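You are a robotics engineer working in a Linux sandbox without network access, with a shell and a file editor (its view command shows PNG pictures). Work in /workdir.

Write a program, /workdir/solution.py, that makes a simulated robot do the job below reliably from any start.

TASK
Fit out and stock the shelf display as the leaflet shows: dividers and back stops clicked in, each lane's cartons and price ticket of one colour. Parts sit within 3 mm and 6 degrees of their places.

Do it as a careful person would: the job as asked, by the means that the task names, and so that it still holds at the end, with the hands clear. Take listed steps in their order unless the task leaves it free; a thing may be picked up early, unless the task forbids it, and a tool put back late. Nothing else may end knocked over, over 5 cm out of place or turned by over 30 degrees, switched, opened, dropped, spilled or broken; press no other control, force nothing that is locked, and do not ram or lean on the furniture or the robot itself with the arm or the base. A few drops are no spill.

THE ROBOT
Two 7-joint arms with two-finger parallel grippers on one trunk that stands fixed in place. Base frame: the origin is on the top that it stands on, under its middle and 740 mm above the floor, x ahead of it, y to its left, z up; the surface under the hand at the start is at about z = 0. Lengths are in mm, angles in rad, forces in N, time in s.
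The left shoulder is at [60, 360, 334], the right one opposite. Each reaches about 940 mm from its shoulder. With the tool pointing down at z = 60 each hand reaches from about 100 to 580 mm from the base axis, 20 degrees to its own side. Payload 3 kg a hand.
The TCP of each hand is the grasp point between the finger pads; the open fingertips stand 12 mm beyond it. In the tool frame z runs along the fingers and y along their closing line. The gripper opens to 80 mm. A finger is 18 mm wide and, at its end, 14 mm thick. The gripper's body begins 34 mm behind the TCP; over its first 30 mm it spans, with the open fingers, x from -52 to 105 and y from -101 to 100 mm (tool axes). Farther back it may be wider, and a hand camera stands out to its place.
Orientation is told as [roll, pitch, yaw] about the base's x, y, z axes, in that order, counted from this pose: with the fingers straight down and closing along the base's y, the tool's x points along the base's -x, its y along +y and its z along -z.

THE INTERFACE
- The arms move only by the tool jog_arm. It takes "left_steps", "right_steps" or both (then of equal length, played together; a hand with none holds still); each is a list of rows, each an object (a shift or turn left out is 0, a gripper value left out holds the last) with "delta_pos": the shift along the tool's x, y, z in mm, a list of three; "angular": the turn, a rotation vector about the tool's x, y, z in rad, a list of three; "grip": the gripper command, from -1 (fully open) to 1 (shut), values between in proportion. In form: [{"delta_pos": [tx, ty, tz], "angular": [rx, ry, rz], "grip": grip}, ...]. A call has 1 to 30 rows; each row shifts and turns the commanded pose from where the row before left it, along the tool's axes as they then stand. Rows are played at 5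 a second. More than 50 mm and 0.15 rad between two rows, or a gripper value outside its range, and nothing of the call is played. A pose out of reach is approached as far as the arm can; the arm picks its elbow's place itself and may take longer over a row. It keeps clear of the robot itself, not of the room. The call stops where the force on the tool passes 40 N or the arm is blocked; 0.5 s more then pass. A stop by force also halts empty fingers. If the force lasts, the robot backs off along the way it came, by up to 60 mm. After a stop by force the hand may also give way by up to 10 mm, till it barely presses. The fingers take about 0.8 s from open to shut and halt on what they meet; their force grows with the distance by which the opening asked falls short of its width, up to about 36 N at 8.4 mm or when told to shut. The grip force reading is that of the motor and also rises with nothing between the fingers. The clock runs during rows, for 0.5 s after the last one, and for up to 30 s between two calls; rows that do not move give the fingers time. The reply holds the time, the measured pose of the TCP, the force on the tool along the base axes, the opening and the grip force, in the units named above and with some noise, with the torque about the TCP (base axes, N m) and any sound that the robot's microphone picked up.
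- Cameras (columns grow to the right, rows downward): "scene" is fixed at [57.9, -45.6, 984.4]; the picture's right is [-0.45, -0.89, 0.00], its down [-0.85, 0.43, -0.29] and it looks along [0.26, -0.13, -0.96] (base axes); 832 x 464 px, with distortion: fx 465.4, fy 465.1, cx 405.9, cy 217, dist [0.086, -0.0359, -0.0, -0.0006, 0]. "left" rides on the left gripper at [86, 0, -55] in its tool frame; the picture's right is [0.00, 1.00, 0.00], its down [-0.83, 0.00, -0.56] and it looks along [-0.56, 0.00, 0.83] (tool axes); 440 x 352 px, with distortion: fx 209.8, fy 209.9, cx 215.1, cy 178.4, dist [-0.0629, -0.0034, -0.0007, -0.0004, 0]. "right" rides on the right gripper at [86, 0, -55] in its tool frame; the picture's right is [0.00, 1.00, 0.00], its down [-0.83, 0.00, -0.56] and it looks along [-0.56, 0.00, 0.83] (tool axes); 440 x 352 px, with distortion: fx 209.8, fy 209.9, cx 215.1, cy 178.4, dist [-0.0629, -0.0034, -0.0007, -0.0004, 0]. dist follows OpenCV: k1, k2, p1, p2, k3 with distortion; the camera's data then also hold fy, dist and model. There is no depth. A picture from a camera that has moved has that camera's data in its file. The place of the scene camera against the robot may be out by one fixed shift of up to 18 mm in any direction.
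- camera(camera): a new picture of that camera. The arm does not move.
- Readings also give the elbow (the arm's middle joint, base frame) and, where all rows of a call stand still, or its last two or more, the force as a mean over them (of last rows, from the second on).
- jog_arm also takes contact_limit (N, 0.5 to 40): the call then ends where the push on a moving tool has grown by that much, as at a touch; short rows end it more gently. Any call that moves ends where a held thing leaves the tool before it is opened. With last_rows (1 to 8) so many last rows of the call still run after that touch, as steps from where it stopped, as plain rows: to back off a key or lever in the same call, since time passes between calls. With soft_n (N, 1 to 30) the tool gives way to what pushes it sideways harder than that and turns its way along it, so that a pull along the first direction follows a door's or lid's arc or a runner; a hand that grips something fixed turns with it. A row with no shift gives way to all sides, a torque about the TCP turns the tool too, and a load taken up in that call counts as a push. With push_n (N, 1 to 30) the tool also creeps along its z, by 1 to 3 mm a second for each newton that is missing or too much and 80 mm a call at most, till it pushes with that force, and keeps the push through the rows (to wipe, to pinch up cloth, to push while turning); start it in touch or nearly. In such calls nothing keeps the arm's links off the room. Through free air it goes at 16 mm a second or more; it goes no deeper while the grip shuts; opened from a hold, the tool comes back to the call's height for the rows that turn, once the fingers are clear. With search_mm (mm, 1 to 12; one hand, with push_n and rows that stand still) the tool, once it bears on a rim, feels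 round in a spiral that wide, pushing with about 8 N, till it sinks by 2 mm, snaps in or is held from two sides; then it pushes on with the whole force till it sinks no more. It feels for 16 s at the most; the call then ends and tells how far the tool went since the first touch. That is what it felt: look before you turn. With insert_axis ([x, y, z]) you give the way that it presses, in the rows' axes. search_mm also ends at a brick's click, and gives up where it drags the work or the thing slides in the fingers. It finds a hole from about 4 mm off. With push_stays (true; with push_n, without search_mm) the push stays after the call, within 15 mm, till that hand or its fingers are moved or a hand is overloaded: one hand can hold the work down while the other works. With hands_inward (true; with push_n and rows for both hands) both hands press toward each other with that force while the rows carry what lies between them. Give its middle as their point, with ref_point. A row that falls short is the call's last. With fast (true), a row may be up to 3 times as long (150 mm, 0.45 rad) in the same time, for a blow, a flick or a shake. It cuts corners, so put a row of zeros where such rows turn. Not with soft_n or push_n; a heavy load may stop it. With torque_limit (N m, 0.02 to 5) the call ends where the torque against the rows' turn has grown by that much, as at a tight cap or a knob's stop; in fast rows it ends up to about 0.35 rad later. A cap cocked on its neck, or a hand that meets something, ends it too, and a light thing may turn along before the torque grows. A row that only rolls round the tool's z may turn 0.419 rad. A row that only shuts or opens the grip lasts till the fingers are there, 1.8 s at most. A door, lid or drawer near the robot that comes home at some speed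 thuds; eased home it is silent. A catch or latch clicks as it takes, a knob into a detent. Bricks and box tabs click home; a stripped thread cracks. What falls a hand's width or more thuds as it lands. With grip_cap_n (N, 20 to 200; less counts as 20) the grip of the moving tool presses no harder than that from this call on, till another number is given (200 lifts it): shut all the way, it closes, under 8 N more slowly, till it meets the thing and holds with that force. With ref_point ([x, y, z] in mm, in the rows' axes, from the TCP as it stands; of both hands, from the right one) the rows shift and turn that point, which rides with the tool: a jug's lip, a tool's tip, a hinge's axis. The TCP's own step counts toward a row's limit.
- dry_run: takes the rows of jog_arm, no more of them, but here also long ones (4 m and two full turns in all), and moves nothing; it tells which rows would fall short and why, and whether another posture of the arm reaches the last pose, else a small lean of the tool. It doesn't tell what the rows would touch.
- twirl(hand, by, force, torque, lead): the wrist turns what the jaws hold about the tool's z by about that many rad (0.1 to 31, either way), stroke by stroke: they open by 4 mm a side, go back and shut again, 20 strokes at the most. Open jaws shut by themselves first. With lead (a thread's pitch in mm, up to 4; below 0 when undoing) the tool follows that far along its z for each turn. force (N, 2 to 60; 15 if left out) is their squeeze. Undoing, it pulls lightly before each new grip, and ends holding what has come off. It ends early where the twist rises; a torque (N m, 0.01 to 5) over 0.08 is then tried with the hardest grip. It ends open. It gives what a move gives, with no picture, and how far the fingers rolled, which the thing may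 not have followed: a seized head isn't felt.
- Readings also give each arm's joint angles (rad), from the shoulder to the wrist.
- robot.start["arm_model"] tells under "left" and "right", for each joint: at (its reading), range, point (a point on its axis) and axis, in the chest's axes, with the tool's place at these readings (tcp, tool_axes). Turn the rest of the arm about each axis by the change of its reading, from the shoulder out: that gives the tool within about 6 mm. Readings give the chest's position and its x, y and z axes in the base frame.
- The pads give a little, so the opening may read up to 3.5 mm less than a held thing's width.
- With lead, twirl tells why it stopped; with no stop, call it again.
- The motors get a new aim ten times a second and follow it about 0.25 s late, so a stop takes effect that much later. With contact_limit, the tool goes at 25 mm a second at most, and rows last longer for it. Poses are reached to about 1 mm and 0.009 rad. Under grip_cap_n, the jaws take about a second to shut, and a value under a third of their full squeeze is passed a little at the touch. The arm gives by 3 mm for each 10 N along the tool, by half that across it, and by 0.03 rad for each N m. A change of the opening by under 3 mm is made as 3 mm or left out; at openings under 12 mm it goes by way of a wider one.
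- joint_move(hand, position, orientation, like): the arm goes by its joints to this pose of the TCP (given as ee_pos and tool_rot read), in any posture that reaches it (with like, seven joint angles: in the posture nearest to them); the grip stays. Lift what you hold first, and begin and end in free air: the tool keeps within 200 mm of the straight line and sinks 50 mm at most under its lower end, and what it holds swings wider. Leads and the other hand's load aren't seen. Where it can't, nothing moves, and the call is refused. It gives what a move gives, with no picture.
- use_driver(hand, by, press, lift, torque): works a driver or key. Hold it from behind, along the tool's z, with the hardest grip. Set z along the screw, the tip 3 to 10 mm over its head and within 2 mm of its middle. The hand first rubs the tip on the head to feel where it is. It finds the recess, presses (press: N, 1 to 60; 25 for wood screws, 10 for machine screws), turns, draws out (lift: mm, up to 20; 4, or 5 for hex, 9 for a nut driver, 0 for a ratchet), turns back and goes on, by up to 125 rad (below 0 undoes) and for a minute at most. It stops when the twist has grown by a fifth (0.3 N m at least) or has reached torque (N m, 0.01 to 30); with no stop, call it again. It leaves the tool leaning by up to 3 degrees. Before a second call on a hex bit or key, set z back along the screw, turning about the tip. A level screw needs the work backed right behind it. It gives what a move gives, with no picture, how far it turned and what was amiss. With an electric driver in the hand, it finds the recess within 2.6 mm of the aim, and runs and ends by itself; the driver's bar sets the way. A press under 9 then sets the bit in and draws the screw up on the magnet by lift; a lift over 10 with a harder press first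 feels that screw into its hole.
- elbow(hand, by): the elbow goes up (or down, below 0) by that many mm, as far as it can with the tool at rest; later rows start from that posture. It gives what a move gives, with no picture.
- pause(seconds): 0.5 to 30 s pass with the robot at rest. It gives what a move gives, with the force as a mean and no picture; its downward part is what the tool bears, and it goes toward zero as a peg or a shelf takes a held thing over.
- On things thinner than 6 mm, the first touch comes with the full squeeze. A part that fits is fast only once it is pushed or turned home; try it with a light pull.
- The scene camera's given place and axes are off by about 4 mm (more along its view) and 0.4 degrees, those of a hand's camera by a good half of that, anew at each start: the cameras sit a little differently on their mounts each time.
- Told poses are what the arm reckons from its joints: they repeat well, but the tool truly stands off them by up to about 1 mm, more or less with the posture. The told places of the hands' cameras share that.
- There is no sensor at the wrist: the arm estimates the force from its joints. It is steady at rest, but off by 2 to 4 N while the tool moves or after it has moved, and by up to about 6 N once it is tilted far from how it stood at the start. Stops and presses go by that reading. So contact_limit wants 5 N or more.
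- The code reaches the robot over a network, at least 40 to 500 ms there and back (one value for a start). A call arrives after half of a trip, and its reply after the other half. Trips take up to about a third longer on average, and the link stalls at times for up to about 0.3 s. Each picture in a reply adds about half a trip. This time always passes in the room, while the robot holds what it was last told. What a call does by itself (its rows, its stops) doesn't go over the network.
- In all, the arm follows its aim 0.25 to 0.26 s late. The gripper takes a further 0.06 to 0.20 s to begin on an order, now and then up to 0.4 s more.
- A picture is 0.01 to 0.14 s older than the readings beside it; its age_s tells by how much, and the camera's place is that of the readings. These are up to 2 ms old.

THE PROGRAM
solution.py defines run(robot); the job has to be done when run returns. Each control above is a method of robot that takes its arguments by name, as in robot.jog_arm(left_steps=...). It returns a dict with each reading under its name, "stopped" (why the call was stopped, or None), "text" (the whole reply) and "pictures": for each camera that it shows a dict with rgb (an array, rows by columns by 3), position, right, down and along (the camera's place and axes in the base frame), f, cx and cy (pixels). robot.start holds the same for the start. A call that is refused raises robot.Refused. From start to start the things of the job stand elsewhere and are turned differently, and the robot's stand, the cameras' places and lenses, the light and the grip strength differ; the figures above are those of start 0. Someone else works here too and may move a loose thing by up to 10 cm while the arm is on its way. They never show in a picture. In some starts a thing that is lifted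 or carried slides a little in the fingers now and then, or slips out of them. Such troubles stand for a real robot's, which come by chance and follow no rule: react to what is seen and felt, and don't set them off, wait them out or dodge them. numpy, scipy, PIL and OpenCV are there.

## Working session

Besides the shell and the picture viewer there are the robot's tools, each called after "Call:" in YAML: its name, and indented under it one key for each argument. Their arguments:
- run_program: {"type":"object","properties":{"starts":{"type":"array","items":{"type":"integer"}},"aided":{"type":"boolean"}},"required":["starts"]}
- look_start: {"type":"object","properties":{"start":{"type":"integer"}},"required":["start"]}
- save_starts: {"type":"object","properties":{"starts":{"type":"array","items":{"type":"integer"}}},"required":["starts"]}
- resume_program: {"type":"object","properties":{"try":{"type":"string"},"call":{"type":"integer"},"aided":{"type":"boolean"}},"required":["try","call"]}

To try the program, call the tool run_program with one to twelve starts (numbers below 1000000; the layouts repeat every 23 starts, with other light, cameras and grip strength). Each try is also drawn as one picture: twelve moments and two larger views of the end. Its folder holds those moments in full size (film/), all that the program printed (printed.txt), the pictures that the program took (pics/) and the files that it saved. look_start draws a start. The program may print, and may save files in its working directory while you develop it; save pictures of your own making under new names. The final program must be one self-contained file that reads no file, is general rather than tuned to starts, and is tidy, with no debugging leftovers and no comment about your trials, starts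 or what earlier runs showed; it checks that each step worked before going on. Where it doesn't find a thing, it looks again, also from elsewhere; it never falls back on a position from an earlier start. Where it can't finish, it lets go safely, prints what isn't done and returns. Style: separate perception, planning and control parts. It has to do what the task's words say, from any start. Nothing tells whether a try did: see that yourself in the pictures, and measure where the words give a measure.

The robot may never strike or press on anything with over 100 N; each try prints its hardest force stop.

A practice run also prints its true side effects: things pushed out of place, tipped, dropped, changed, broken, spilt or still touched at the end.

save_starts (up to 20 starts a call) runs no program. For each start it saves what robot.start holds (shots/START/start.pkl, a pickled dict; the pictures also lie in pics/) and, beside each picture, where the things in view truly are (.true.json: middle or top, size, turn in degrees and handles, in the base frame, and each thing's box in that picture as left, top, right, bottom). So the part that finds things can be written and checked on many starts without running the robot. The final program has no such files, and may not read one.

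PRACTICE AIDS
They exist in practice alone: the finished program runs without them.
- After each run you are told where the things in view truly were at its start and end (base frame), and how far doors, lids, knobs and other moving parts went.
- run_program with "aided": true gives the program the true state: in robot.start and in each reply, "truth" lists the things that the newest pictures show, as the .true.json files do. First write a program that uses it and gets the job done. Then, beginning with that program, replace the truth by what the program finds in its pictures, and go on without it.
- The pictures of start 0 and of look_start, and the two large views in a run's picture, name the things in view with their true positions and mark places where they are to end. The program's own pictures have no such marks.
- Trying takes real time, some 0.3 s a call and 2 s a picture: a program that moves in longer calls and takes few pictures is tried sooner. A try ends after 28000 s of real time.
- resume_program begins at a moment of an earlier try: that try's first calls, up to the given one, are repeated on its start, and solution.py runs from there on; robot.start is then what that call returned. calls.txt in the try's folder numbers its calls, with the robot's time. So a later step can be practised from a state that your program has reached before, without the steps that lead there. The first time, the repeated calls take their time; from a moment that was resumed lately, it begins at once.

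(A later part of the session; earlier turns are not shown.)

```bash
cd /workdir; ls -la . src dev; wc -l src/*.py; cat src/a_geometry.py src/b_robot.py
```

```text
.:
total 76
drwxr-xr-x  8 agent agent  4096 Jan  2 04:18 .
drwxr-xr-x 22 root  root   4096 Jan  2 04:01 ..
drwxr-xr-x  2 agent agent  4096 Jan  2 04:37 dev
drwxr-xr-x  2 agent agent  4096 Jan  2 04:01 pics
drwxr-xr-x 15 agent agent  4096 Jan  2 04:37 runs
drwxr-xr-x 25 agent agent  4096 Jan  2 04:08 shots
-rw-r--r--  1 agent agent 44971 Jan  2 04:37 solution.py
drwxr-xr-x  2 agent agent  4096 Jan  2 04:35 src
drwxr-xr-x  3 agent agent  4096 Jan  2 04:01 start0

dev:
total 88
drwxr-xr-x 2 agent agent 4096 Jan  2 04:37 .
drwxr-xr-x 8 agent agent 4096 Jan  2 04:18 ..
-rw-r--r-- 1 agent agent 1910 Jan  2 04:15 cam.py
-rw-r--r-- 1 agent agent 1455 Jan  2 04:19 expA.py
-rw-r--r-- 1 agent agent 1438 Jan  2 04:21 expB.py
-rw-r--r-- 1 agent agent  682 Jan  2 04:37 expC.py
-rw-r--r-- 1 agent agent 2825 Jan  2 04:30 fing.py
-rw-r--r-- 1 agent agent 7020 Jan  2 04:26 geo.pkl
-rw-r--r-- 1 agent agent 5289 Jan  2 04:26 geo.py
-rw-r--r-- 1 agent agent 1454 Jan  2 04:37 hook.py
-rw-r--r-- 1 agent agent  720 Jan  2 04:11 k0.py
-rw-r--r-- 1 agent agent 2002 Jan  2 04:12 kin.py
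-rw-r--r-- 1 agent agent 2575 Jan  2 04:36 load.py
-rw-r--r-- 1 agent agent 3586 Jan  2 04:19 probe2.py
-rw-r--r-- 1 agent agent 2241 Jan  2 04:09 probe_lib.py
-rw-r--r-- 1 agent agent 1858 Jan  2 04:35 survey0.py
-rw-r--r-- 1 agent agent 1368 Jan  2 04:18 t1.py
-rw-r--r-- 1 agent agent  964 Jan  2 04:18 t2.py
-rw-r--r-- 1 agent agent  878 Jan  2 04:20 t3.py
-rw-r--r-- 1 agent agent  765 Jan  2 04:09 view.py

src:
total 72
drwxr-xr-x 2 agent agent  4096 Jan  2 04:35 .
drwxr-xr-x 8 agent agent  4096 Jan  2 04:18 ..
-rw-r--r-- 1 agent agent  5871 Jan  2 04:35 a_geometry.py
-rw-r--r-- 1 agent agent  7009 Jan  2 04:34 b_robot.py
-rw-r--r-- 1 agent agent 16356 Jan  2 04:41 c_edges.py
-rw-r--r-- 1 agent agent  7520 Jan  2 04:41 d_models.py
-rw-r--r-- 1 agent agent 10428 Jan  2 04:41 e_finding.py
-rw-r--r-- 1 agent agent  6338 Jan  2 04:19 f_motion.py
-rw-r--r-- 1 agent agent  3443 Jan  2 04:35 h_rig.py
  174 src/a_geometry.py
  138 src/b_robot.py
  304 src/c_edges.py
  145 src/d_models.py
  194 src/e_finding.py
  127 src/f_motion.py
   75 src/h_rig.py
 1157 total
import itertools
from dataclasses import dataclass, field

import cv2
import numpy as np
from scipy.spatial.transform import Rotation

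# =============================================================================
# GEOMETRY  (mm, rad; a pose is a 4 x 4 matrix)
# =============================================================================

X, Y, Z = np.eye(3)
TOOL_DOWN = np.diag([-1.0, 1.0, -1.0])


def _plane_turn(angle, i, j):
    angle = np.asarray(angle, float)
    turn = np.zeros(angle.shape + (3, 3))
    turn[..., i, i] = turn[..., j, j] = np.cos(angle)
    turn[..., j, i] = np.sin(angle)
    turn[..., i, j] = -np.sin(angle)
    turn[..., 3 - i - j, 3 - i - j] = 1.0
    return turn


def rot_x(angle):
    return _plane_turn(angle, 1, 2)


def rot_y(angle):
    return _plane_turn(angle, 2, 0)


def rot_z(angle):
    return _plane_turn(angle, 0, 1)


def rot_of(vector):
    return Rotation.from_rotvec(vector).as_matrix()


def rotvec_of(turn):
    return Rotation.from_matrix(turn).as_rotvec()


def pose(place=(0, 0, 0), turn=None):
    out = np.eye(4)
    out[:3, 3] = place
    if turn is not None:
        out[:3, :3] = turn
    return out


def flat_pose(x, y, yaw, z=0.0):
    return pose((x, y, z), rot_z(yaw))


def inverse(a):
    return pose(-a[:3, :3].T @ a[:3, 3], a[:3, :3].T)


def shifted(a, shift):
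    return pose(a[:3, 3] + shift, a[:3, :3])


def apply(a, points):
    return np.asarray(points, float) @ a[:3, :3].T + a[:3, 3]


def yaw_of(a):
    return np.arctan2(a[1, 0], a[0, 0])


def wrap(angle):
    return (angle + np.pi) % (2 * np.pi) - np.pi


def unit(vector):
    vector = np.asarray(vector, float)
    return vector / np.maximum(np.linalg.norm(vector, axis=-1, keepdims=True), 1e-12)


def apart(a, b):
    """Distance and angle between two poses."""
    return np.linalg.norm(a[:3, 3] - b[:3, 3]), np.linalg.norm(rotvec_of(a[:3, :3].T @ b[:3, :3]))


def between(a, b, share):
    turn = a[:3, :3] @ rot_of(share * rotvec_of(a[:3, :3].T @ b[:3, :3]))
    return pose(a[:3, 3] + share * (b[:3, 3] - a[:3, 3]), turn)


def grid_of(*values):
    """All combinations of the values, one to a row."""
    return np.stack(np.meshgrid(*values, indexing="ij"), -1).reshape(-1, len(values))


CORNER_SIGNS = np.array(list(itertools.product((-1.0, 1.0), repeat=3)))


class Boxes:
    """A set of oriented boxes."""

    def __init__(self, middle=(), half=(), axes=None):
        self.middle = np.array(middle, float).reshape(-1, 3)
        self.half = np.array(half, float).reshape(-1, 3)
        self.axes = np.tile(np.eye(3), (len(self.middle), 1, 1)) if axes is None else np.array(axes, float)

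    @staticmethod
    def spanning(*spans):
        """Boxes along the axes, each given as (x0, x1, y0, y1, z0, z1)."""
        spans = np.array(spans, float).reshape(-1, 3, 2)
        return Boxes(spans.mean(2), np.abs(spans[:, :, 1] - spans[:, :, 0]) / 2)

    @staticmethod
    def joined(sets):
        sets = [Boxes()] + list(sets)
        return Boxes(*(np.concatenate([getattr(s, key) for s in sets]) for key in ("middle", "half", "axes")))

    def __len__(self):
        return len(self.middle)

    def __add__(self, other):
        return Boxes.joined([self, other])

    def __getitem__(self, which):
        return Boxes(self.middle[which], self.half[which], self.axes[which].reshape(-1, 3, 3))

    def at(self, where):
        return Boxes(apply(where, self.middle), self.half, where[:3, :3] @ self.axes)

    def grown(self, by):
        return Boxes(self.middle, self.half + by, self.axes)

    def corners(self):
        return (self.middle[:, None] + np.einsum("kij,kcj->kci", self.axes, self.half[:, None] * CORNER_SIGNS))

    def distance(self, points):
        """Signed distance of each point from each box: shape (..., boxes)."""
        points = np.asarray(points, float)
        local = points.reshape(-1, 3) @ self.axes.transpose(1, 2, 0).reshape(3, -1, order="F")
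        local = local.reshape(-1, len(self), 3) - np.einsum("ki,kij->kj", self.middle, self.axes)
        beyond = np.abs(local) - self.half
        outside = np.sqrt((np.maximum(beyond, 0) ** 2).sum(-1))
        return (outside + np.minimum(beyond.max(-1), 0)).reshape(points.shape[:-1] + (len(self),))

    def gap(self, other):
        """Least gap between two sets along their separating axes; below 0 where they overlap."""
        if not len(self) or not len(other):
            return np.inf
        reach = other.distance(self.middle) - np.linalg.norm(self.half, axis=1)[:, None]
        i, j = np.nonzero(reach < 30.0)
        if not len(i):
            return reach.min()
        a, b = self.axes[i].transpose(0, 2, 1), other.axes[j].transpose(0, 2, 1)
        axes = np.concatenate([a, b, np.cross(a[:, :, None], b[:, None]).reshape(-1, 9, 3)], 1)
        length = np.linalg.norm(axes, axis=-1)
        axes = axes / np.maximum(length, 1e-6)[..., None]
        gaps = np.abs(axes @ (self.middle[i] - other.middle[j])[..., None])[..., 0]
        gaps -= (np.abs(axes @ self.axes[i]) * self.half[i][:, None]).sum(-1)
        gaps -= (np.abs(axes @ other.axes[j]) * other.half[j][:, None]).sum(-1)
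        return min(np.where(length > 1e-3, gaps, -np.inf).max(1).min(), 30.0)

    def blocks(self, eye, points, slack=0.5):
        """Which of the points are hidden from the eye by a box."""
        if not len(self) or not len(points):
            return np.zeros(len(points), bool)
        start = np.einsum("ki,kij->kj", eye - self.middle, self.axes)
        ray = np.einsum("ni,kij->nkj", points - eye, self.axes)
        ray = np.where(np.abs(ray) < 1e-9, 1e-9, ray)
        half = np.maximum(self.half - slack, 0.05)
        t0, t1 = (-half - start) / ray, (half - start) / ray
        enter, leave = np.minimum(t0, t1).max(-1), np.maximum(t0, t1).min(-1)
        return ((enter < leave) & (enter < 1) & (leave > 0)).any(1)


# =============================================================================
# THE ROBOT'S BODY: kinematics and shape
# =============================================================================

HANDS = ("left", "right")
SHOULDER = {"left": np.array([60.0, 360.0, 334.0]), "right": np.array([60.0, -360.0, 334.0])}
JOINT_SIGN = {"left": np.array([-1.0, 1, -1, 1, -1, 1, -1]), "right": np.ones(7)}
MIRROR = {"left": np.array([1.0, -1, 1]), "right": np.ones(3)}
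JOINT_LOW = np.array([-2.862, -1.728, -2.862, 0.105, -2.862, -0.576, -3.648])
JOINT_HIGH = np.array([2.862, 1.728, 2.862, 3.037, 2.862, 2.4, 2.077])
UPPER_ARM = np.array([82.5, 0.0, 316.0])
FOREARM = np.array([-82.5, 0.0, 384.0])
WRIST_TO_TCP = np.array([-88.0, 0.0, 207.0])
FULL_OPENING = 80.0
FINGER_REACH = 12.0

# Spheres (x, y, z, radius) that wrap the right arm's links, in the frames of link_frames().
LINK_SPHERES = [
    [(0, 0, -300, 76), (0, 0, -240, 66), (-70, 30, -290, 72), (-70, -30, -290, 72)],
    [(0, -74, 0, 58), (0, -30, -10, 60), (0, -30, -65, 58), (0, -8, -120, 58), (0, 0, -170, 58)],
    [(0, 74, 0, 58), (0, 30, 10, 60), (0, 30, 65, 58), (0, 8, 120, 58), (0, 0, 170, 58)],
    [(0, 0, 216, 58), (20, 10, 260, 58), (82, 60, 316, 54), (70, 20, 305, 56)],
    [(0, -20, 0, 56), (0, -60, 0, 54), (-45, -25, 35, 58), (-82, 0, 75, 58), (-82, 0, 120, 58)],
    [(0, 0, -220, 58), (0, 45, -180, 52), (0, 78, -135, 42), (0, 88, -95, 42), (0, 85, -50, 45), (0, 78, 0, 54)],
    [(0, 0, 0, 56), (-45, 0, 0, 54), (-88, 0, -42, 52), (-88, 0, 0, 50), (-88, 0, 40, 50)],
    [(0, 0, -130, 50), (0, 68, -125, 36), (0, -68, -125, 36)]
    + [(0, y, z, 38) for y in (-72, -24, 24, 72) for z in (-90, -60)]
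    + [(55, 0, -95, 25), (86, 0, -62, 26), (0, 40, -12, 26), (0, -40, -12, 26)],
]
SPHERE_LINK = np.concatenate([[link] * len(spheres) for link, spheres in enumerate(LINK_SPHERES)])
SPHERES = np.concatenate(LINK_SPHERES).astype(float)
HAND_LINK = 7
TRUNK = (Boxes.spanning((-70, 80, -45, 45, 0, 110))
         + Boxes.spanning((-30, 30, -25, 25, 0, 1200)).at(pose((0, 0, 100), rot_y(-0.22))))

PALM = Boxes.spanning((-23, 23, -103, 103, -50, -34), (-31, 31, -103, 103, -112, -50), (-53, -30, -19, 19, -81, -43),
                      (74, 108, -14, 14, -81, -48), (28, 80, -8, 8, -100, -68), (-48, 48, -92, 92, -160, -112))


def finger_boxes(opening):
    inner = opening / 2
    return Boxes.spanning(*[(-half, half, side * (inner + near), side * (inner + far), *span) for side in (-1, 1)
                            for half, near, far, span in ((9, 0, 14, (-3, 12)), (9.5, 6, 18, (-9, -3)),
                                                          (10, 10, 24, (-16, -9)), (11, 4, 28, (-34, -16)))])


def hand_boxes(opening):
    return PALM + finger_boxes(opening)


def link_frames(hand, joints):
    """(origin, axes) of the foot and the seven links, for one posture or an array of them."""
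    q = np.asarray(joints, float) * JOINT_SIGN[hand]
    shoulder = np.broadcast_to(SHOULDER[hand], q.shape[:-1] + (3,))
    r1 = rot_z(q[..., 0])
    r2 = r1 @ rot_y(q[..., 1])
    r3 = r2 @ rot_z(q[..., 2])
    r4 = r3 @ rot_y(q[..., 3])
    r5 = r4 @ rot_z(q[..., 4])
    r6 = r5 @ rot_y(q[..., 5])
    elbow = shoulder + r3 @ UPPER_ARM
    wrist = elbow + r4 @ FOREARM
    return [(shoulder, rot_z(0 * q[..., 0])), (shoulder, r1), (shoulder, r2), (shoulder, r3), (elbow, r4),
            (wrist, r5), (wrist, r6), (wrist + r6 @ WRIST_TO_TCP, r6 @ rot_z(q[..., 6]))]


def tool_pose(hand, joints):
    return pose(*link_frames(hand, joints)[HAND_LINK])


def sphere_places(hand, joints, load=None):
    """Middles of the arm's spheres, followed by those of the load (given in the tool's frame)."""
    frames = link_frames(hand, joints)
    local = [SPHERES[SPHERE_LINK == link, :3] * MIRROR[hand] for link in range(len(frames))]
    if load is not None:
        local[HAND_LINK] = np.vstack([local[HAND_LINK], load[:, :3]])
    return np.concatenate([origin[..., None, :] + points @ np.swapaxes(axes, -1, -2)
                           for (origin, axes), points in zip(frames, local)], -2)


def postures(hand, tool, count=72, margin=0.06):
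    """All postures that reach the tool pose, sampled along the last joint."""
    sign = JOINT_SIGN[hand]
    q7 = np.linspace(JOINT_LOW[6] + margin + 1e-6, JOINT_HIGH[6] - margin - 1e-6, count) * sign[6]
    r6 = tool[:3, :3] @ rot_z(-q7)
    wrist = tool[:3, 3] - SHOULDER[hand] - r6 @ WRIST_TO_TCP
    upper, fore = np.linalg.norm(UPPER_ARM), np.linalg.norm(FOREARM)
    cosine = ((wrist ** 2).sum(1) - upper ** 2 - fore ** 2) / (2 * upper * fore)
    q4 = np.arccos(np.clip(cosine, -1, 1)) + np.arcsin(UPPER_ARM[0] / upper) - np.arcsin(FOREARM[0] / fore)
    from_forearm = -(FOREARM + rot_y(-q4) @ UPPER_ARM)
    from_wrist = -np.einsum("nji,nj->ni", r6, wrist)
    ratio = from_forearm[:, 2] / np.hypot(from_wrist[:, 0], from_wrist[:, 2])
    possible = (cosine < 0.985) & (np.abs(ratio) < 1)
    found = []
    for wrist_side in (1, -1):
        q6 = wrap(wrist_side * np.arccos(np.clip(ratio, -1, 1)) - np.arctan2(from_wrist[:, 0], from_wrist[:, 2]))
        turned = np.einsum("nij,nj->ni", rot_y(q6), from_wrist)
        q5 = wrap(np.arctan2(from_forearm[:, 1], from_forearm[:, 0]) - np.arctan2(turned[:, 1], turned[:, 0]))
        r3 = r6 @ rot_y(-q6) @ rot_z(-q5) @ rot_y(-q4)
        for side in (1, -1):
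            q1 = np.arctan2(side * r3[:, 1, 2], side * r3[:, 0, 2])
            q2 = side * np.arccos(np.clip(r3[:, 2, 2], -1, 1))
            q3 = np.arctan2(side * r3[:, 2, 1], -side * r3[:, 2, 0])
            q = np.stack([q1, q2, q3, q4, q5, q6, q7], 1) * sign
            found.append(q[possible & (limit_margin(q) >= margin)])
    return np.vstack(found)


def limit_margin(joints):
    return np.minimum(joints - JOINT_LOW, JOINT_HIGH - joints).min(-1)


def jacobian(hand, joints):
    """Tool shift (in units of 300 mm) and turn for each joint's turn: shape (..., 6, 7)."""
    frames = link_frames(hand, joints)
    tcp = frames[HAND_LINK][0]
    columns = []
    for k, (origin, axes) in enumerate(frames[1:]):
        axis = axes[..., :, 1 if k % 2 else 2] * JOINT_SIGN[hand][k]
        columns.append(np.concatenate([np.cross(axis, tcp - origin) / 300.0, axis], -1))
    return np.stack(columns, -1)


def follow(hand, joints, tool, rounds=6):
    """The postures that reach a nearby tool pose with the least change, and whether they do."""
    joints = np.array(joints, float)
    for _ in range(rounds + 1):
        place, axes = link_frames(hand, joints)[HAND_LINK]
        error = np.concatenate([(tool[:3, 3] - place) / 300.0,
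                                rotvec_of(tool[:3, :3] @ np.swapaxes(axes, -1, -2))], -1)
        if np.abs(error).max() < 2e-4:
            break
        jac = jacobian(hand, joints)
        square = jac @ np.swapaxes(jac, -1, -2) + 1e-4 * np.eye(6)
        joints += np.clip((np.swapaxes(jac, -1, -2) @ np.linalg.solve(square, error[..., None]))[..., 0], -0.4, 0.4)
    return joints, np.abs(error).max(-1) < 2e-3
```

```bash
cd /workdir; cat src/c_edges.py src/d_models.py
```

```text
# =============================================================================
# PERCEPTION: pictures, and fitting edge models to them
# =============================================================================

# Cues say how the inside of an edge differs from its outside, as weights on log R, G, B.
CUE = {"dark": (-0.33, -0.34, -0.33), "bright": (0.0, 0.3, 0.7), "grey": (-1.0, 0.0, 1.0), "any": (0, 0, 0),
       "white": (-0.3, 0.3, 0.9),
       "purple": (0.5, -1.5, 1.0), "blue": (-1.0, 0.0, 1.0), "green": (-1.0, 1.4, -0.4),
       "orange": (1.5, -1.0, -0.5), "yellow": (0.2, 0.8, -1.0)}
PROFILE_STEP = 0.5
PALM_SLOPE = 0.71  # in a hand's picture the palm begins this many focal lengths below the centre


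class Edges:
    """Points on a model's edges, with the normals of the two faces that meet there.

    An edge is looked for where it is the model's outline; a crease also where its first face is in view."""

    FIELDS = ("point", "along", "first", "second", "cue", "crease")

    def __init__(self, point, along, first, second, cue, crease):
        self.point, self.along, self.first, self.second = point, along, first, second
        self.cue, self.crease = cue, crease

    @staticmethod
    def line(a, b, first, second, cue, crease=False, step=2.5, inset=1.0):
        a, b = np.array(a, float), np.array(b, float)
        length = np.linalg.norm(b - a)
        count = max(1, int(round(length / step)))
        share = (inset + (np.arange(count) + 0.5) / count * (length - 2 * inset)) / length
        same = [np.tile(np.asarray(v, float), (count, 1)) for v in (unit(b - a), unit(first), unit(second), CUE[cue])]
        return Edges(a + share[:, None] * (b - a), *same, np.full(count, crease))

    @staticmethod
    def prism(profile, half_width, cue, step=2.5, top_cue=None):
        """A counter-clockwise (y, z) profile drawn out along x; faces that look up may have a cue of their own."""
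        profile = np.array(profile, float)
        sides = np.roll(profile, -1, 0) - profile
        normals = unit(np.stack([0 * sides[:, 0], sides[:, 1], -sides[:, 0]], 1))
        lines = []
        for k, (corner, side, normal) in enumerate(zip(profile, sides, normals)):
            found = [([x, *corner], [x, *(corner + side)], normal, x * X) for x in (-half_width, half_width)]
            if normals[k - 1] @ normal < 0.9 and np.cross(normals[k - 1], normal)[0] > 0:
                faces = sorted((normal, normals[k - 1]), key=lambda n: -n[2])
                found.append(([-half_width, *corner], [half_width, *corner], *faces))
            for a, b, first, second in found:
                top = top_cue is not None and first[2] > 0.7
                lines.append(Edges.line(a, b, first, second, top_cue if top else cue, top, step))
        return Edges.joined(lines)

    @staticmethod
    def joined(sets):
        return Edges(*(np.concatenate([getattr(s, key) for s in sets]) for key in Edges.FIELDS))

    def __len__(self):
        return len(self.point)

    def __add__(self, other):
        return Edges.joined([self, other])

    def __getitem__(self, which):
        return Edges(*(getattr(self, key)[which] for key in Edges.FIELDS))

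    def at(self, where):
        turn = where[:3, :3].T
        return Edges(apply(where, self.point), self.along @ turn, self.first @ turn, self.second @ turn,
                     self.cue, self.crease)


def ramp(value, low, high):
    return np.clip((value - low) / (high - low), 0, 1)


# How well a pixel fits each colour: u = log(R/G), v = log(B/G), light is measured against the bench's.
WOOD = np.array([0.19, -0.30])
COLOURS = {
    "wood": lambda u, v, light: ramp(np.hypot(u - WOOD[0], v - WOOD[1]), 0.2, 0.12),
    "blue": lambda u, v, light: ramp(v - u, 0.42, 0.62) * ramp(u, -0.1, -0.2) * ramp(v, 0.08, 0.2),
    "purple": lambda u, v, light: ramp(v, 0.1, 0.3) * ramp(u, -0.08, 0.05),
    "green": lambda u, v, light: ramp(u, -0.06, -0.24) * ramp(v, -0.05, -0.2),
    "yellow": lambda u, v, light: ramp(v, -0.65, -0.95) * ramp(u, -0.2, -0.05) * ramp(u, 0.36, 0.26),
    "orange": lambda u, v, light: ramp(u, 0.31, 0.41) * ramp(v, -0.3, -0.42),
    "grey": lambda u, v, light: ramp(np.hypot(u + 0.06, v - 0.06), 0.3, 0.2),
    "white": lambda u, v, light: ramp(np.hypot(u, v), 0.22, 0.12) * ramp(light, 0.6, 0.95),
}


class View:
    """A hand camera's picture, with the camera's pose and how the robot stood."""

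    def __init__(self, picture, hand=None, opening=FULL_OPENING, joints=None):
        self.rgb = np.ascontiguousarray(picture["rgb"])
        self.smooth = cv2.GaussianBlur(self.rgb.astype(np.float32), (0, 0), 0.6)
        left, _, right = np.linalg.svd(np.array([picture["right"], picture["down"], picture["along"]], float).T)
        self.camera = pose(picture["position"], left @ right)
        self.focal = np.array([picture["f"], picture.get("fy", picture["f"])], float)
        self.centre = np.array([picture["cx"], picture["cy"]], float)
        self.lens = np.array(picture.get("dist", np.zeros(5)), float)
        self.hand, self.opening, self.joints, self.tool = hand, opening, joints, None
        self.depth = np.full(self.rgb.shape[:2], np.inf, np.float32)
        self._tints, self._shares = None, {}

    @property
    def eye(self):
        return self.camera[:3, 3]

    def pixels(self, points):
        """Where points appear; those behind the camera or far outside its field land outside the picture."""
        local = (np.asarray(points, float) - self.eye) @ self.camera[:3, :3]
        flat = local[..., :2] / np.maximum(local[..., 2:], 1.0)
        x, y = flat[..., 0], flat[..., 1]
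        r2 = np.minimum(x * x + y * y, 2.2)
        k1, k2, p1, p2, k3 = self.lens
        tangential = np.stack([2 * p1 * x * y + p2 * (r2 + 2 * x * x), p1 * (r2 + 2 * y * y) + 2 * p2 * x * y], -1)
        radial = 1 + k1 * r2 + k2 * r2 ** 2 + k3 * r2 ** 3
        return (flat * radial[..., None] + tangential * (r2 < 2.2)[..., None]) * self.focal + self.centre

    def at_height(self, pixels, z):
        """The points at height z that the pixels show."""
        pixels = np.asarray(pixels, float)
        flat = cv2.undistortPointsIter(((pixels - self.centre) / self.focal).reshape(-1, 1, 2), np.eye(3), self.lens,
                                       None, None, (cv2.TERM_CRITERIA_COUNT, 20, 0)).reshape(pixels.shape)
        rays = np.concatenate([flat, np.ones(flat.shape[:-1] + (1,))], -1) @ self.camera[:3, :3].T
        return self.eye + rays * (z - self.eye[2]) / np.minimum(rays[..., 2:], -1e-3)

    def paint(self, image, outline, value=1.0, origin=(0, 0)):
        """Fills the convex hull of some points in an image whose first pixel is the picture's `origin`."""
        corners = np.clip(self.pixels(outline) - origin, -3000, 3000)
        hull = cv2.convexHull(np.round(corners * 8).astype(np.int32))
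        cv2.fillConvexPoly(image, hull, float(value), cv2.LINE_8, 3)

    def mount_at(self, mount):
        """Sets the camera on its tool, and notes how far it sees before the robot is in its way."""
        self.camera = self.tool @ mount
        shapes = list(finger_boxes(self.opening).grown(0.7).at(self.tool).corners())
        circle = rot_z(np.arange(12) * np.pi / 6)[:, :, 0]
        for hand in HANDS:
            beyond = SPHERE_LINK < (HAND_LINK - 1 if hand == self.hand else HAND_LINK + 1)
            for middle, radius in zip(sphere_places(hand, self.joints[hand])[beyond], SPHERES[beyond, 3]):
                across = np.linalg.svd((middle - self.eye)[None])[2][[1, 2, 0]]
                shapes.append(middle + 1.1 * radius * circle @ across)
        self.depth[:] = np.inf
        for distance, shape in sorted(((np.linalg.norm(s.mean(0) - self.eye), s) for s in shapes), key=lambda e: -e[0]):
            if ((shape - self.eye) @ self.camera[:3, 2]).min() > 5:
                self.paint(self.depth, shape, distance)
        self.depth[int(self.centre[1] + PALM_SLOPE * self.focal[1]):] = 0

    def shows(self, points, others=None, border=3):
        """Which points lie in the picture, hidden neither by the robot nor by the other boxes."""
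        pixels = self.pixels(points)
        seen = ((pixels > border) & (pixels < np.array(self.rgb.shape[1::-1]) - 1 - border)).all(-1)
        seen &= (points - self.eye) @ self.camera[:3, 2] > 15
        column, row = np.round(pixels[seen]).astype(int).T
        seen[seen] = np.linalg.norm(points[seen] - self.eye, axis=-1) < self.depth[row, column]
        if others is not None:
            seen[seen] = ~others.blocks(self.eye, points[seen])
        return seen

    def share(self, colour):
        """For each pixel how well it fits a colour, once the picture is balanced on the bench's wood."""
        if self._tints is None:
            log = np.log(self.smooth + 6)
            tint, light = log[..., ::2] - log[..., 1:2], self.smooth[..., 1]
            some, wood = tint[::3, ::3], WOOD
            for _ in range(3):
                near = np.linalg.norm(some - wood, axis=-1) < 0.15
                wood = (some[near].sum(0) + 300 * WOOD) / (near.sum() + 300)
            tint = tint + (WOOD - wood).astype(np.float32)
            self._tints = tint[..., 0], tint[..., 1], light / np.median(np.append(light[::3, ::3][near], 90))
        if colour not in self._shares:
            self._shares[colour] = COLOURS[colour](*self._tints).astype(np.float32)
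        return self._shares[colour]

    def share_at(self, colour, points):
        return sampled(self.share(colour), self.pixels(points))


def sampled(image, pixels, how=cv2.INTER_LINEAR):
    grid = np.asarray(pixels, np.float32).reshape(-1, pixels.shape[-2], 2)
    found = cv2.remap(image, grid[..., 0], grid[..., 1], how, borderMode=cv2.BORDER_REPLICATE)
    return np.maximum(found, 0).reshape(pixels.shape[:-1] + image.shape[2:])


class Traces:
    """How strongly a picture shows an edge across each visible point of a model, at each offset in pixels."""

    def __init__(self, view, edges, others=None, reach=6.0):
        to_eye = unit(view.eye - edges.point)
        facing = np.stack([(edges.first * to_eye).sum(1), (edges.second * to_eye).sum(1)], 1)
        outline = (facing.max(1) > 0.03) & (facing.min(1) < 0)
        self.index = np.nonzero(outline | (edges.crease & (facing[:, 0] > 0.03)))[0]
        self.index = self.index[view.shows(edges.point[self.index], others)]
        edges, facing = edges[self.index], facing[self.index]
        self.view, self.point = view, edges.point
        self.offsets = np.arange(-reach, reach + 1e-6, PROFILE_STEP)
        self.pixel = view.pixels(edges.point)
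        along = unit(view.pixels(edges.point + 0.3 * edges.along) - self.pixel)
        self.across = along[:, ::-1] * [1, -1]
        if not len(edges):
            self.strength = self.slope = np.zeros((0, len(self.offsets)))
            return
        shown = np.where(facing[:, :1] > 0, edges.first, edges.second)
        other = np.where(facing[:, :1] > 0, edges.second, edges.first)
        inward = unit(shown * (shown * other).sum(1, keepdims=True) - other)
        side = ((view.pixels(edges.point + 0.3 * inward) - self.pixel) * self.across).sum(1)
        self.across *= np.where(side > 0, -1.0, 1.0)[:, None]

        wide = np.arange(-reach - 1.5, reach + 1.5 + 1e-6, PROFILE_STEP)
        line = self.pixel[:, None] + wide[None, :, None] * self.across[:, None]
        profile = sum(sampled(view.smooth, line + k * along[:, None], cv2.INTER_CUBIC) for k in (-1.2, 0, 1.2)) / 3
        self.slope = np.linalg.norm(profile[:, 4:-2] - profile[:, 2:-4], axis=-1)
        contrast = self.slope / (np.linalg.norm(profile[:, 3:-3], axis=-1) + 40)
        log = np.log(profile + 12)
        agrees = ((log[:, :-6] - log[:, 6:]) * edges.cue[:, None]).sum(-1)
        gate = np.where(edges.cue.any(1)[:, None], np.clip(agrees / 0.14, 0, 1), 0.7)
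        self.strength = gate * contrast ** 2 / (contrast ** 2 + 0.05 ** 2)

    def __len__(self):
        return len(self.index)

    def nearest(self, spread):
        """Offset and strength of the best edge near each point."""
        slope, rows = self.slope, np.arange(len(self))
        peak = np.zeros(slope.shape, bool)
        peak[:, 1:-1] = (slope[:, 1:-1] >= slope[:, :-2]) & (slope[:, 1:-1] > slope[:, 2:])
        merit = peak * self.strength * np.sqrt(slope) * np.exp(-0.5 * (self.offsets / spread) ** 2)
        k = np.clip(merit.argmax(1), 1, slope.shape[1] - 2)
        low, middle, high = slope[rows, k - 1], slope[rows, k], slope[rows, k + 1]
        nudge = np.clip(0.5 * (low - high) / np.minimum(low - 2 * middle + high, -1e-6), -0.5, 0.5)
        return self.offsets[k] + nudge * PROFILE_STEP, self.strength[rows, k] * peak[rows, k]

    def merit(self, offsets):
        """The summed strength for each row of offsets."""
        blurred = cv2.GaussianBlur(self.strength, (7, 1), 1.5) if len(self) else self.strength
        column = np.clip(np.round((offsets - self.offsets[0]) / PROFILE_STEP).astype(int) + 1, 0, len(self.offsets) + 1)
        return np.pad(blurred, ((0, 0), (1, 1)))[np.arange(len(self)), column].sum(-1)

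    def matched(self, tolerance=1.0):
        offset, strength = self.nearest(tolerance)
        return strength * np.exp(-0.5 * (offset / tolerance) ** 2)

    def sensitivity(self, pivot):
        """Pixels across the edge for each mm of shift and each rad of turn about the pivot: shape (points, 6)."""
        shift = np.stack([((self.view.pixels(self.point + 0.1 * axis) - self.pixel) * self.across).sum(1) / 0.1
                          for axis in np.eye(3)], 1)
        return np.hstack([shift, np.cross(self.point - pivot, shift)])


def robust_weights(offset, strength, spread):
    return strength / (1 + (offset / (0.6 * spread)) ** 2) ** 2


def moved(where, change, pivot=None):
    """The pose after a shift and a turn (six numbers, base axes) about a pivot."""
    pivot = where[:3, 3] if pivot is None else pivot
    return pose(pivot + change[:3]) @ pose(turn=rot_of(change[3:])) @ pose(-pivot) @ where


FLAT_MOVES = np.eye(6)[[0, 1, 5]]
LEVEL_MOVES = np.eye(6)[[0, 1, 5, 2]]
ALL_MOVES = np.eye(6)[[0, 1, 5, 2, 3, 4]]


@dataclass
class Fit:
    """A fitted pose, the share of the model's edges that the pictures bear out, and how many were in view."""
    pose: np.ndarray
    match: float
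    seen: int


def fit(edges, body, guess, views, doubt, moves=FLAT_MOVES, others=Boxes(), search=True):
    """Moves a model till its edges lie on the pictures'; `doubt` is how far the guess may be off along each move."""
    doubt, amount = np.array(doubt, float), np.zeros(len(moves))
    pivot = apply(guess, edges.point.mean(0))
    views = [view for view in views if view.shows(apply(guess, edges.point[::7])).any()]

    def traced(reach):
        where = moved(guess, amount @ moves, pivot)
        placed, blocking = edges.at(where), others + body.at(where)
        for view in views:
            traces = Traces(view, placed, blocking, reach(view))
            yield traces, traces.sensitivity(pivot + (amount @ moves)[:3]) @ moves.T

    if not views:
        return Fit(guess, 0.0, 0)
    if search:
        found = list(traced(lambda view: np.ceil(3 + 1.5 * doubt[0] * view.focal[0] / np.linalg.norm(pivot - view.eye))))
        slopes = np.vstack([slope for _, slope in found] + [np.zeros(len(moves))])
        steps = np.clip(np.ceil(doubt * np.percentile(np.abs(slopes), 80, axis=0) / 1.5), 1, 9).astype(int)
        trials = grid_of(*[np.linspace(-1, 1, 2 * n + 1) if k < 3 else [0.0] for k, n in enumerate(steps)])
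        merit = sum(traces.merit((trials * doubt) @ slope.T) for traces, slope in found)
        amount = trials[(merit * (1 - 0.06 * (trials ** 2).sum(1))).argmax()] * doubt
    for spread in (2.5, 1.8, 1.2, 1.0):
        square, pull = np.diag(4 / doubt ** 2), -4 * amount / doubt ** 2
        for traces, slope in traced(lambda view: 5):
            offset, strength = traces.nearest(spread)
            weight = robust_weights(offset, strength, spread)
            square, pull = square + slope.T @ (slope * weight[:, None]), pull + slope.T @ (weight * offset)
        amount += np.linalg.solve(square, pull)
    matched = np.concatenate([traces.matched() for traces, _ in traced(lambda view: 3)])
    return Fit(moved(guess, amount @ moves, pivot), matched.sum() / max(len(matched), 10), len(matched))


# =============================================================================
# THE KIT: shapes of its parts, each upright on its origin with its front toward -y
# =============================================================================

PLATE = 5.0  # thickness of the base's plate
BOARD = 8.0  # thickness of the boards that the parts come on
PITCH = 66.0
LANE_COLOURS = ("blue", "orange", "green")
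HALF_TURN = pose(turn=rot_z(np.pi))


def base_model():
    """The base's edges and boxes: a plate with walled sockets."""
    lines, spans, thick = [], [(-113, 113, -98, 98, 0, PLATE)], 2.6

    def wall(a, b, outward, height, corners=(0, 0), outer=True):
        a, b, outward = np.array([*a, PLATE]), np.array([*b, PLATE]), np.array([*outward, 0.0])
        lines.append(Edges.line(a, b, -outward, -Z, "dark"))
        if outer:
            lines.append(Edges.line(a + thick * outward, b + thick * outward, outward, -Z, "dark"))
            top = thick * outward + height * Z
            lines.append(Edges.line(a + top, b + top, 0.8 * Z - 0.6 * outward, outward, "dark"))
        along = thick * unit(b - a)
        ends = np.array([a - corners[0] * along, b + corners[1] * along + thick * outward + (height - 0.7) * Z])
        spans.append(ends.T.ravel())

    def slot(x, y, half_length, half_width, height, free_ends=True):
        for side in (-1, 1):
            wall((x - half_length, y + side * half_width), (x + half_length, y + side * half_width), (0, side), height)
            wall((x + side * half_length, y - half_width), (x + side * half_length, y + half_width), (side, 0), height,
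                 (1, 1), free_ends)

    def seat(x, half_width, closed, mouth, height, free_sides=True):
        back = np.sign(closed - mouth)
        wall((x - half_width, closed), (x + half_width, closed), (0, back), height)
        for side in (-1, 1):
            inner = x + side * half_width
            wall((inner, closed), (inner, mouth), (side, 0), height, (1, 0), free_sides or abs(inner) > 100)
            lines.append(Edges.line((inner, mouth, PLATE), (inner + side * thick, mouth, PLATE), -back * Y, -Z, "dark"))

    for x in PITCH * np.array([-1.5, -0.5, 0.5, 1.5]):
        seat(x, 4.0, 70.6, 57.9, 10)
        seat(x, 4.0, -70.6, -57.9, 10, False)
    for x in PITCH * np.array([-1, 0, 1]):
        seat(x, 18.6, 51.6, 16.8, 6)
        slot(x, -64.0, 22.6, 2.0, 10, False)
        slot(x, -88.0, 24.6, 2.0, 7)
    slot(0, 86.0, 101.0, 2.5, 21)
    for side in (-1, 1):
        lines.append(Edges.line((-113, side * 98, PLATE), (113, side * 98, PLATE), Z, side * Y, "grey", step=4))
        lines.append(Edges.line((side * 113, -98, PLATE), (side * 113, 98, PLATE), Z, side * X, "grey", step=4))
    return Edges.joined(lines), Boxes.spanning(*spans)


def pad_edges(opening):
    """The outline of the dark finger pads, in the tool's frame."""
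    lines = []
    for side in (-1, 1):
        corners = [(x, side * (opening / 2 + y), z) for x, y, z in
                   ((-8.8, 2, -2.9), (-8.8, 8.36, -2.9), (8.8, 9.44, -2.0), (8.8, 9.27, 12), (8.8, 1.5, 12))]
        faces = ((-Z, -X), (-Z, side * Y), (X, side * Y), (X, Z))
        lines += [Edges.line(a, b, *pair, "dark", step=1.5) for a, b, pair in zip(corners, corners[1:], faces)]
    return Edges.joined(lines)


def leaflet_model():
    """The outline of the leaning A3 sheet and of its view from above, and the room that its stand takes."""
    lines = []
    for (left, right, low, high), cue in (((-210, 210, 0, 297), "grey"), (LEAFLET_PLAN, "dark")):
        corners = [(left, high, 0), (left, low, 0), (right, low, 0), (right, high, 0)]
        for a, b, side in zip(corners, corners[1:], (-X, -Y, X)):
            lines.append(Edges.line(a, b, Z, side, cue, crease=True, step=6))
    boxes = Boxes.spanning((-212, 212, 0, 300, -12, 2)).at(LEAFLET_SHEET)
    boxes += Boxes.spanning(*[(-212, 212, 10 + 0.577 * high, 215, 0, high) for high in (70, 140, 210)])
    return Edges.joined(lines).at(LEAFLET_SHEET), boxes


class Kind:
    """A kind of part. `outline` gives its edges for a colour, and `sides` the turns that lay it on its other faces."""

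    def __init__(self, name, size, colours, boxes=None, outline=None, sides=(), reversible=True, clicks=False):
        self.name, self.size, self.colours, self.clicks = name, np.array(size, float), colours, clicks
        self.middle = self.size[2] / 2 * Z
        self.boxes = boxes or Boxes(self.middle, self.size / 2)
        self.edges = {colour: (outline or self._block)(colour) for colour in colours}
        self.likenesses = [np.eye(4), HALF_TURN] if reversible else [np.eye(4)]
        self.rests = [np.eye(4)]
        for turn in sides:
            lying = pose(-turn @ self.middle, turn)
            self.rests.append(shifted(lying, -self.boxes.at(lying).corners()[..., 2].min() * Z))

    def _block(self, colour):
        x, y, z = self.size / (2, 2, 1)
        top = "bright" if colour == "white" else "any"
        return Edges.prism([(-y, 0), (y, 0), (y, z), (-y, z)], x, colour, 2.5 if x < 50 else 5, top)


def stop_outline(colour):
    return (Edges.prism([(-16, 0), (16, 0), (16, 6), (-12, 6), (-12, 58), (-16, 58)], 18, colour, 2.0, "any")
            + Edges.prism([(-12, 6), (10, 6), (-12, 34)], 2, colour, 2.0))


QUARTER = np.pi / 2
DIVIDER = Kind("divider", (7, 140, 50), ("white",),
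               Boxes.spanning((-3.5, 3.5, 0, 70, 0, 50), (-3.5, 3.5, -70, 0, 0, 27))
               + Boxes.spanning((-3.5, 3.5, 0, 73.7, -22, 0)).at(pose((0, -70, 27), rot_x(np.arctan2(23, 70)))),
               lambda colour: Edges.prism([(-70, 0), (70, 0), (70, 50), (0, 50), (-70, 27)], 3.5, colour, 3, "bright"),
               (rot_y(QUARTER), rot_y(-QUARTER)), reversible=False, clicks=True)
STOP = Kind("back stop", (36, 32, 58), ("purple",),
            Boxes.spanning((-18, 18, -16, -12, 0, 58), (-18, 18, -12, 16, 0, 6), (-2, 2, -12, 3, 6, 17),
                           (-2, 2, -12, -6, 17, 29)),
            stop_outline, (rot_x(QUARTER), rot_y(QUARTER), rot_y(-QUARTER), rot_x(-np.pi + np.arctan2(52, 28))),
            reversible=False, clicks=True)
FENCE = Kind("fence", (44, 3, 38), ("white",), sides=(rot_x(QUARTER),))
CARTON = Kind("carton", (50, 34, 80), LANE_COLOURS, sides=(rot_x(QUARTER), rot_y(QUARTER)))
TICKET = Kind("ticket", (48, 3, 30), LANE_COLOURS, sides=(rot_x(QUARTER),))
HEADER = Kind("header", (200, 4, 125), ("yellow",), sides=(rot_x(QUARTER),))


@dataclass
class Holder:
    """A board with clips, and the parts that stand in them as (kind, x, y)."""
    board: tuple
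    stands: list
    clips: list

    def boxes(self):
        return Boxes.spanning((*self.board, 0, BOARD), *[(*clip, BOARD, BOARD + 8) for clip in self.clips])

    def poses(self):
        return [(kind, pose((x, y, BOARD))) for kind, x, y in self.stands]


RACK = Holder((-102, 102, -72, 165), [(DIVIDER, x, 0) for x in (-69, -23, 23, 69)] + [(HEADER, 0, 155)],
              [(x - 7, x + 7, y - 8, y + 8) for x in (-69, -23, 23, 69) for y in (-52, 52)]
              + [(x - 10, x + 10, 149, 161) for x in (-74, 74)])
TRAY = Holder((-110, 110, -70, 93), [(kind, x, y) for kind, y in ((FENCE, 0), (TICKET, -48)) for x in (-75, 0, 75)],
              [(x - 13, x + 13, y - 5, y + 5) for x in (-75, 0, 75) for y in (0, -48)])
TRAY_STOPS = [pose((x, 65, BOARD)) for x in (-75, 0, 75)]
LEAFLET_SHEET = pose(turn=rot_x(np.pi / 3))
LEAFLET_PLAN = (61.5, 140.5, 13, 81.5)
BASE_EDGES, BASE_BOXES = base_model()
LEAFLET_EDGES, LEAFLET_BOXES = leaflet_model()
```

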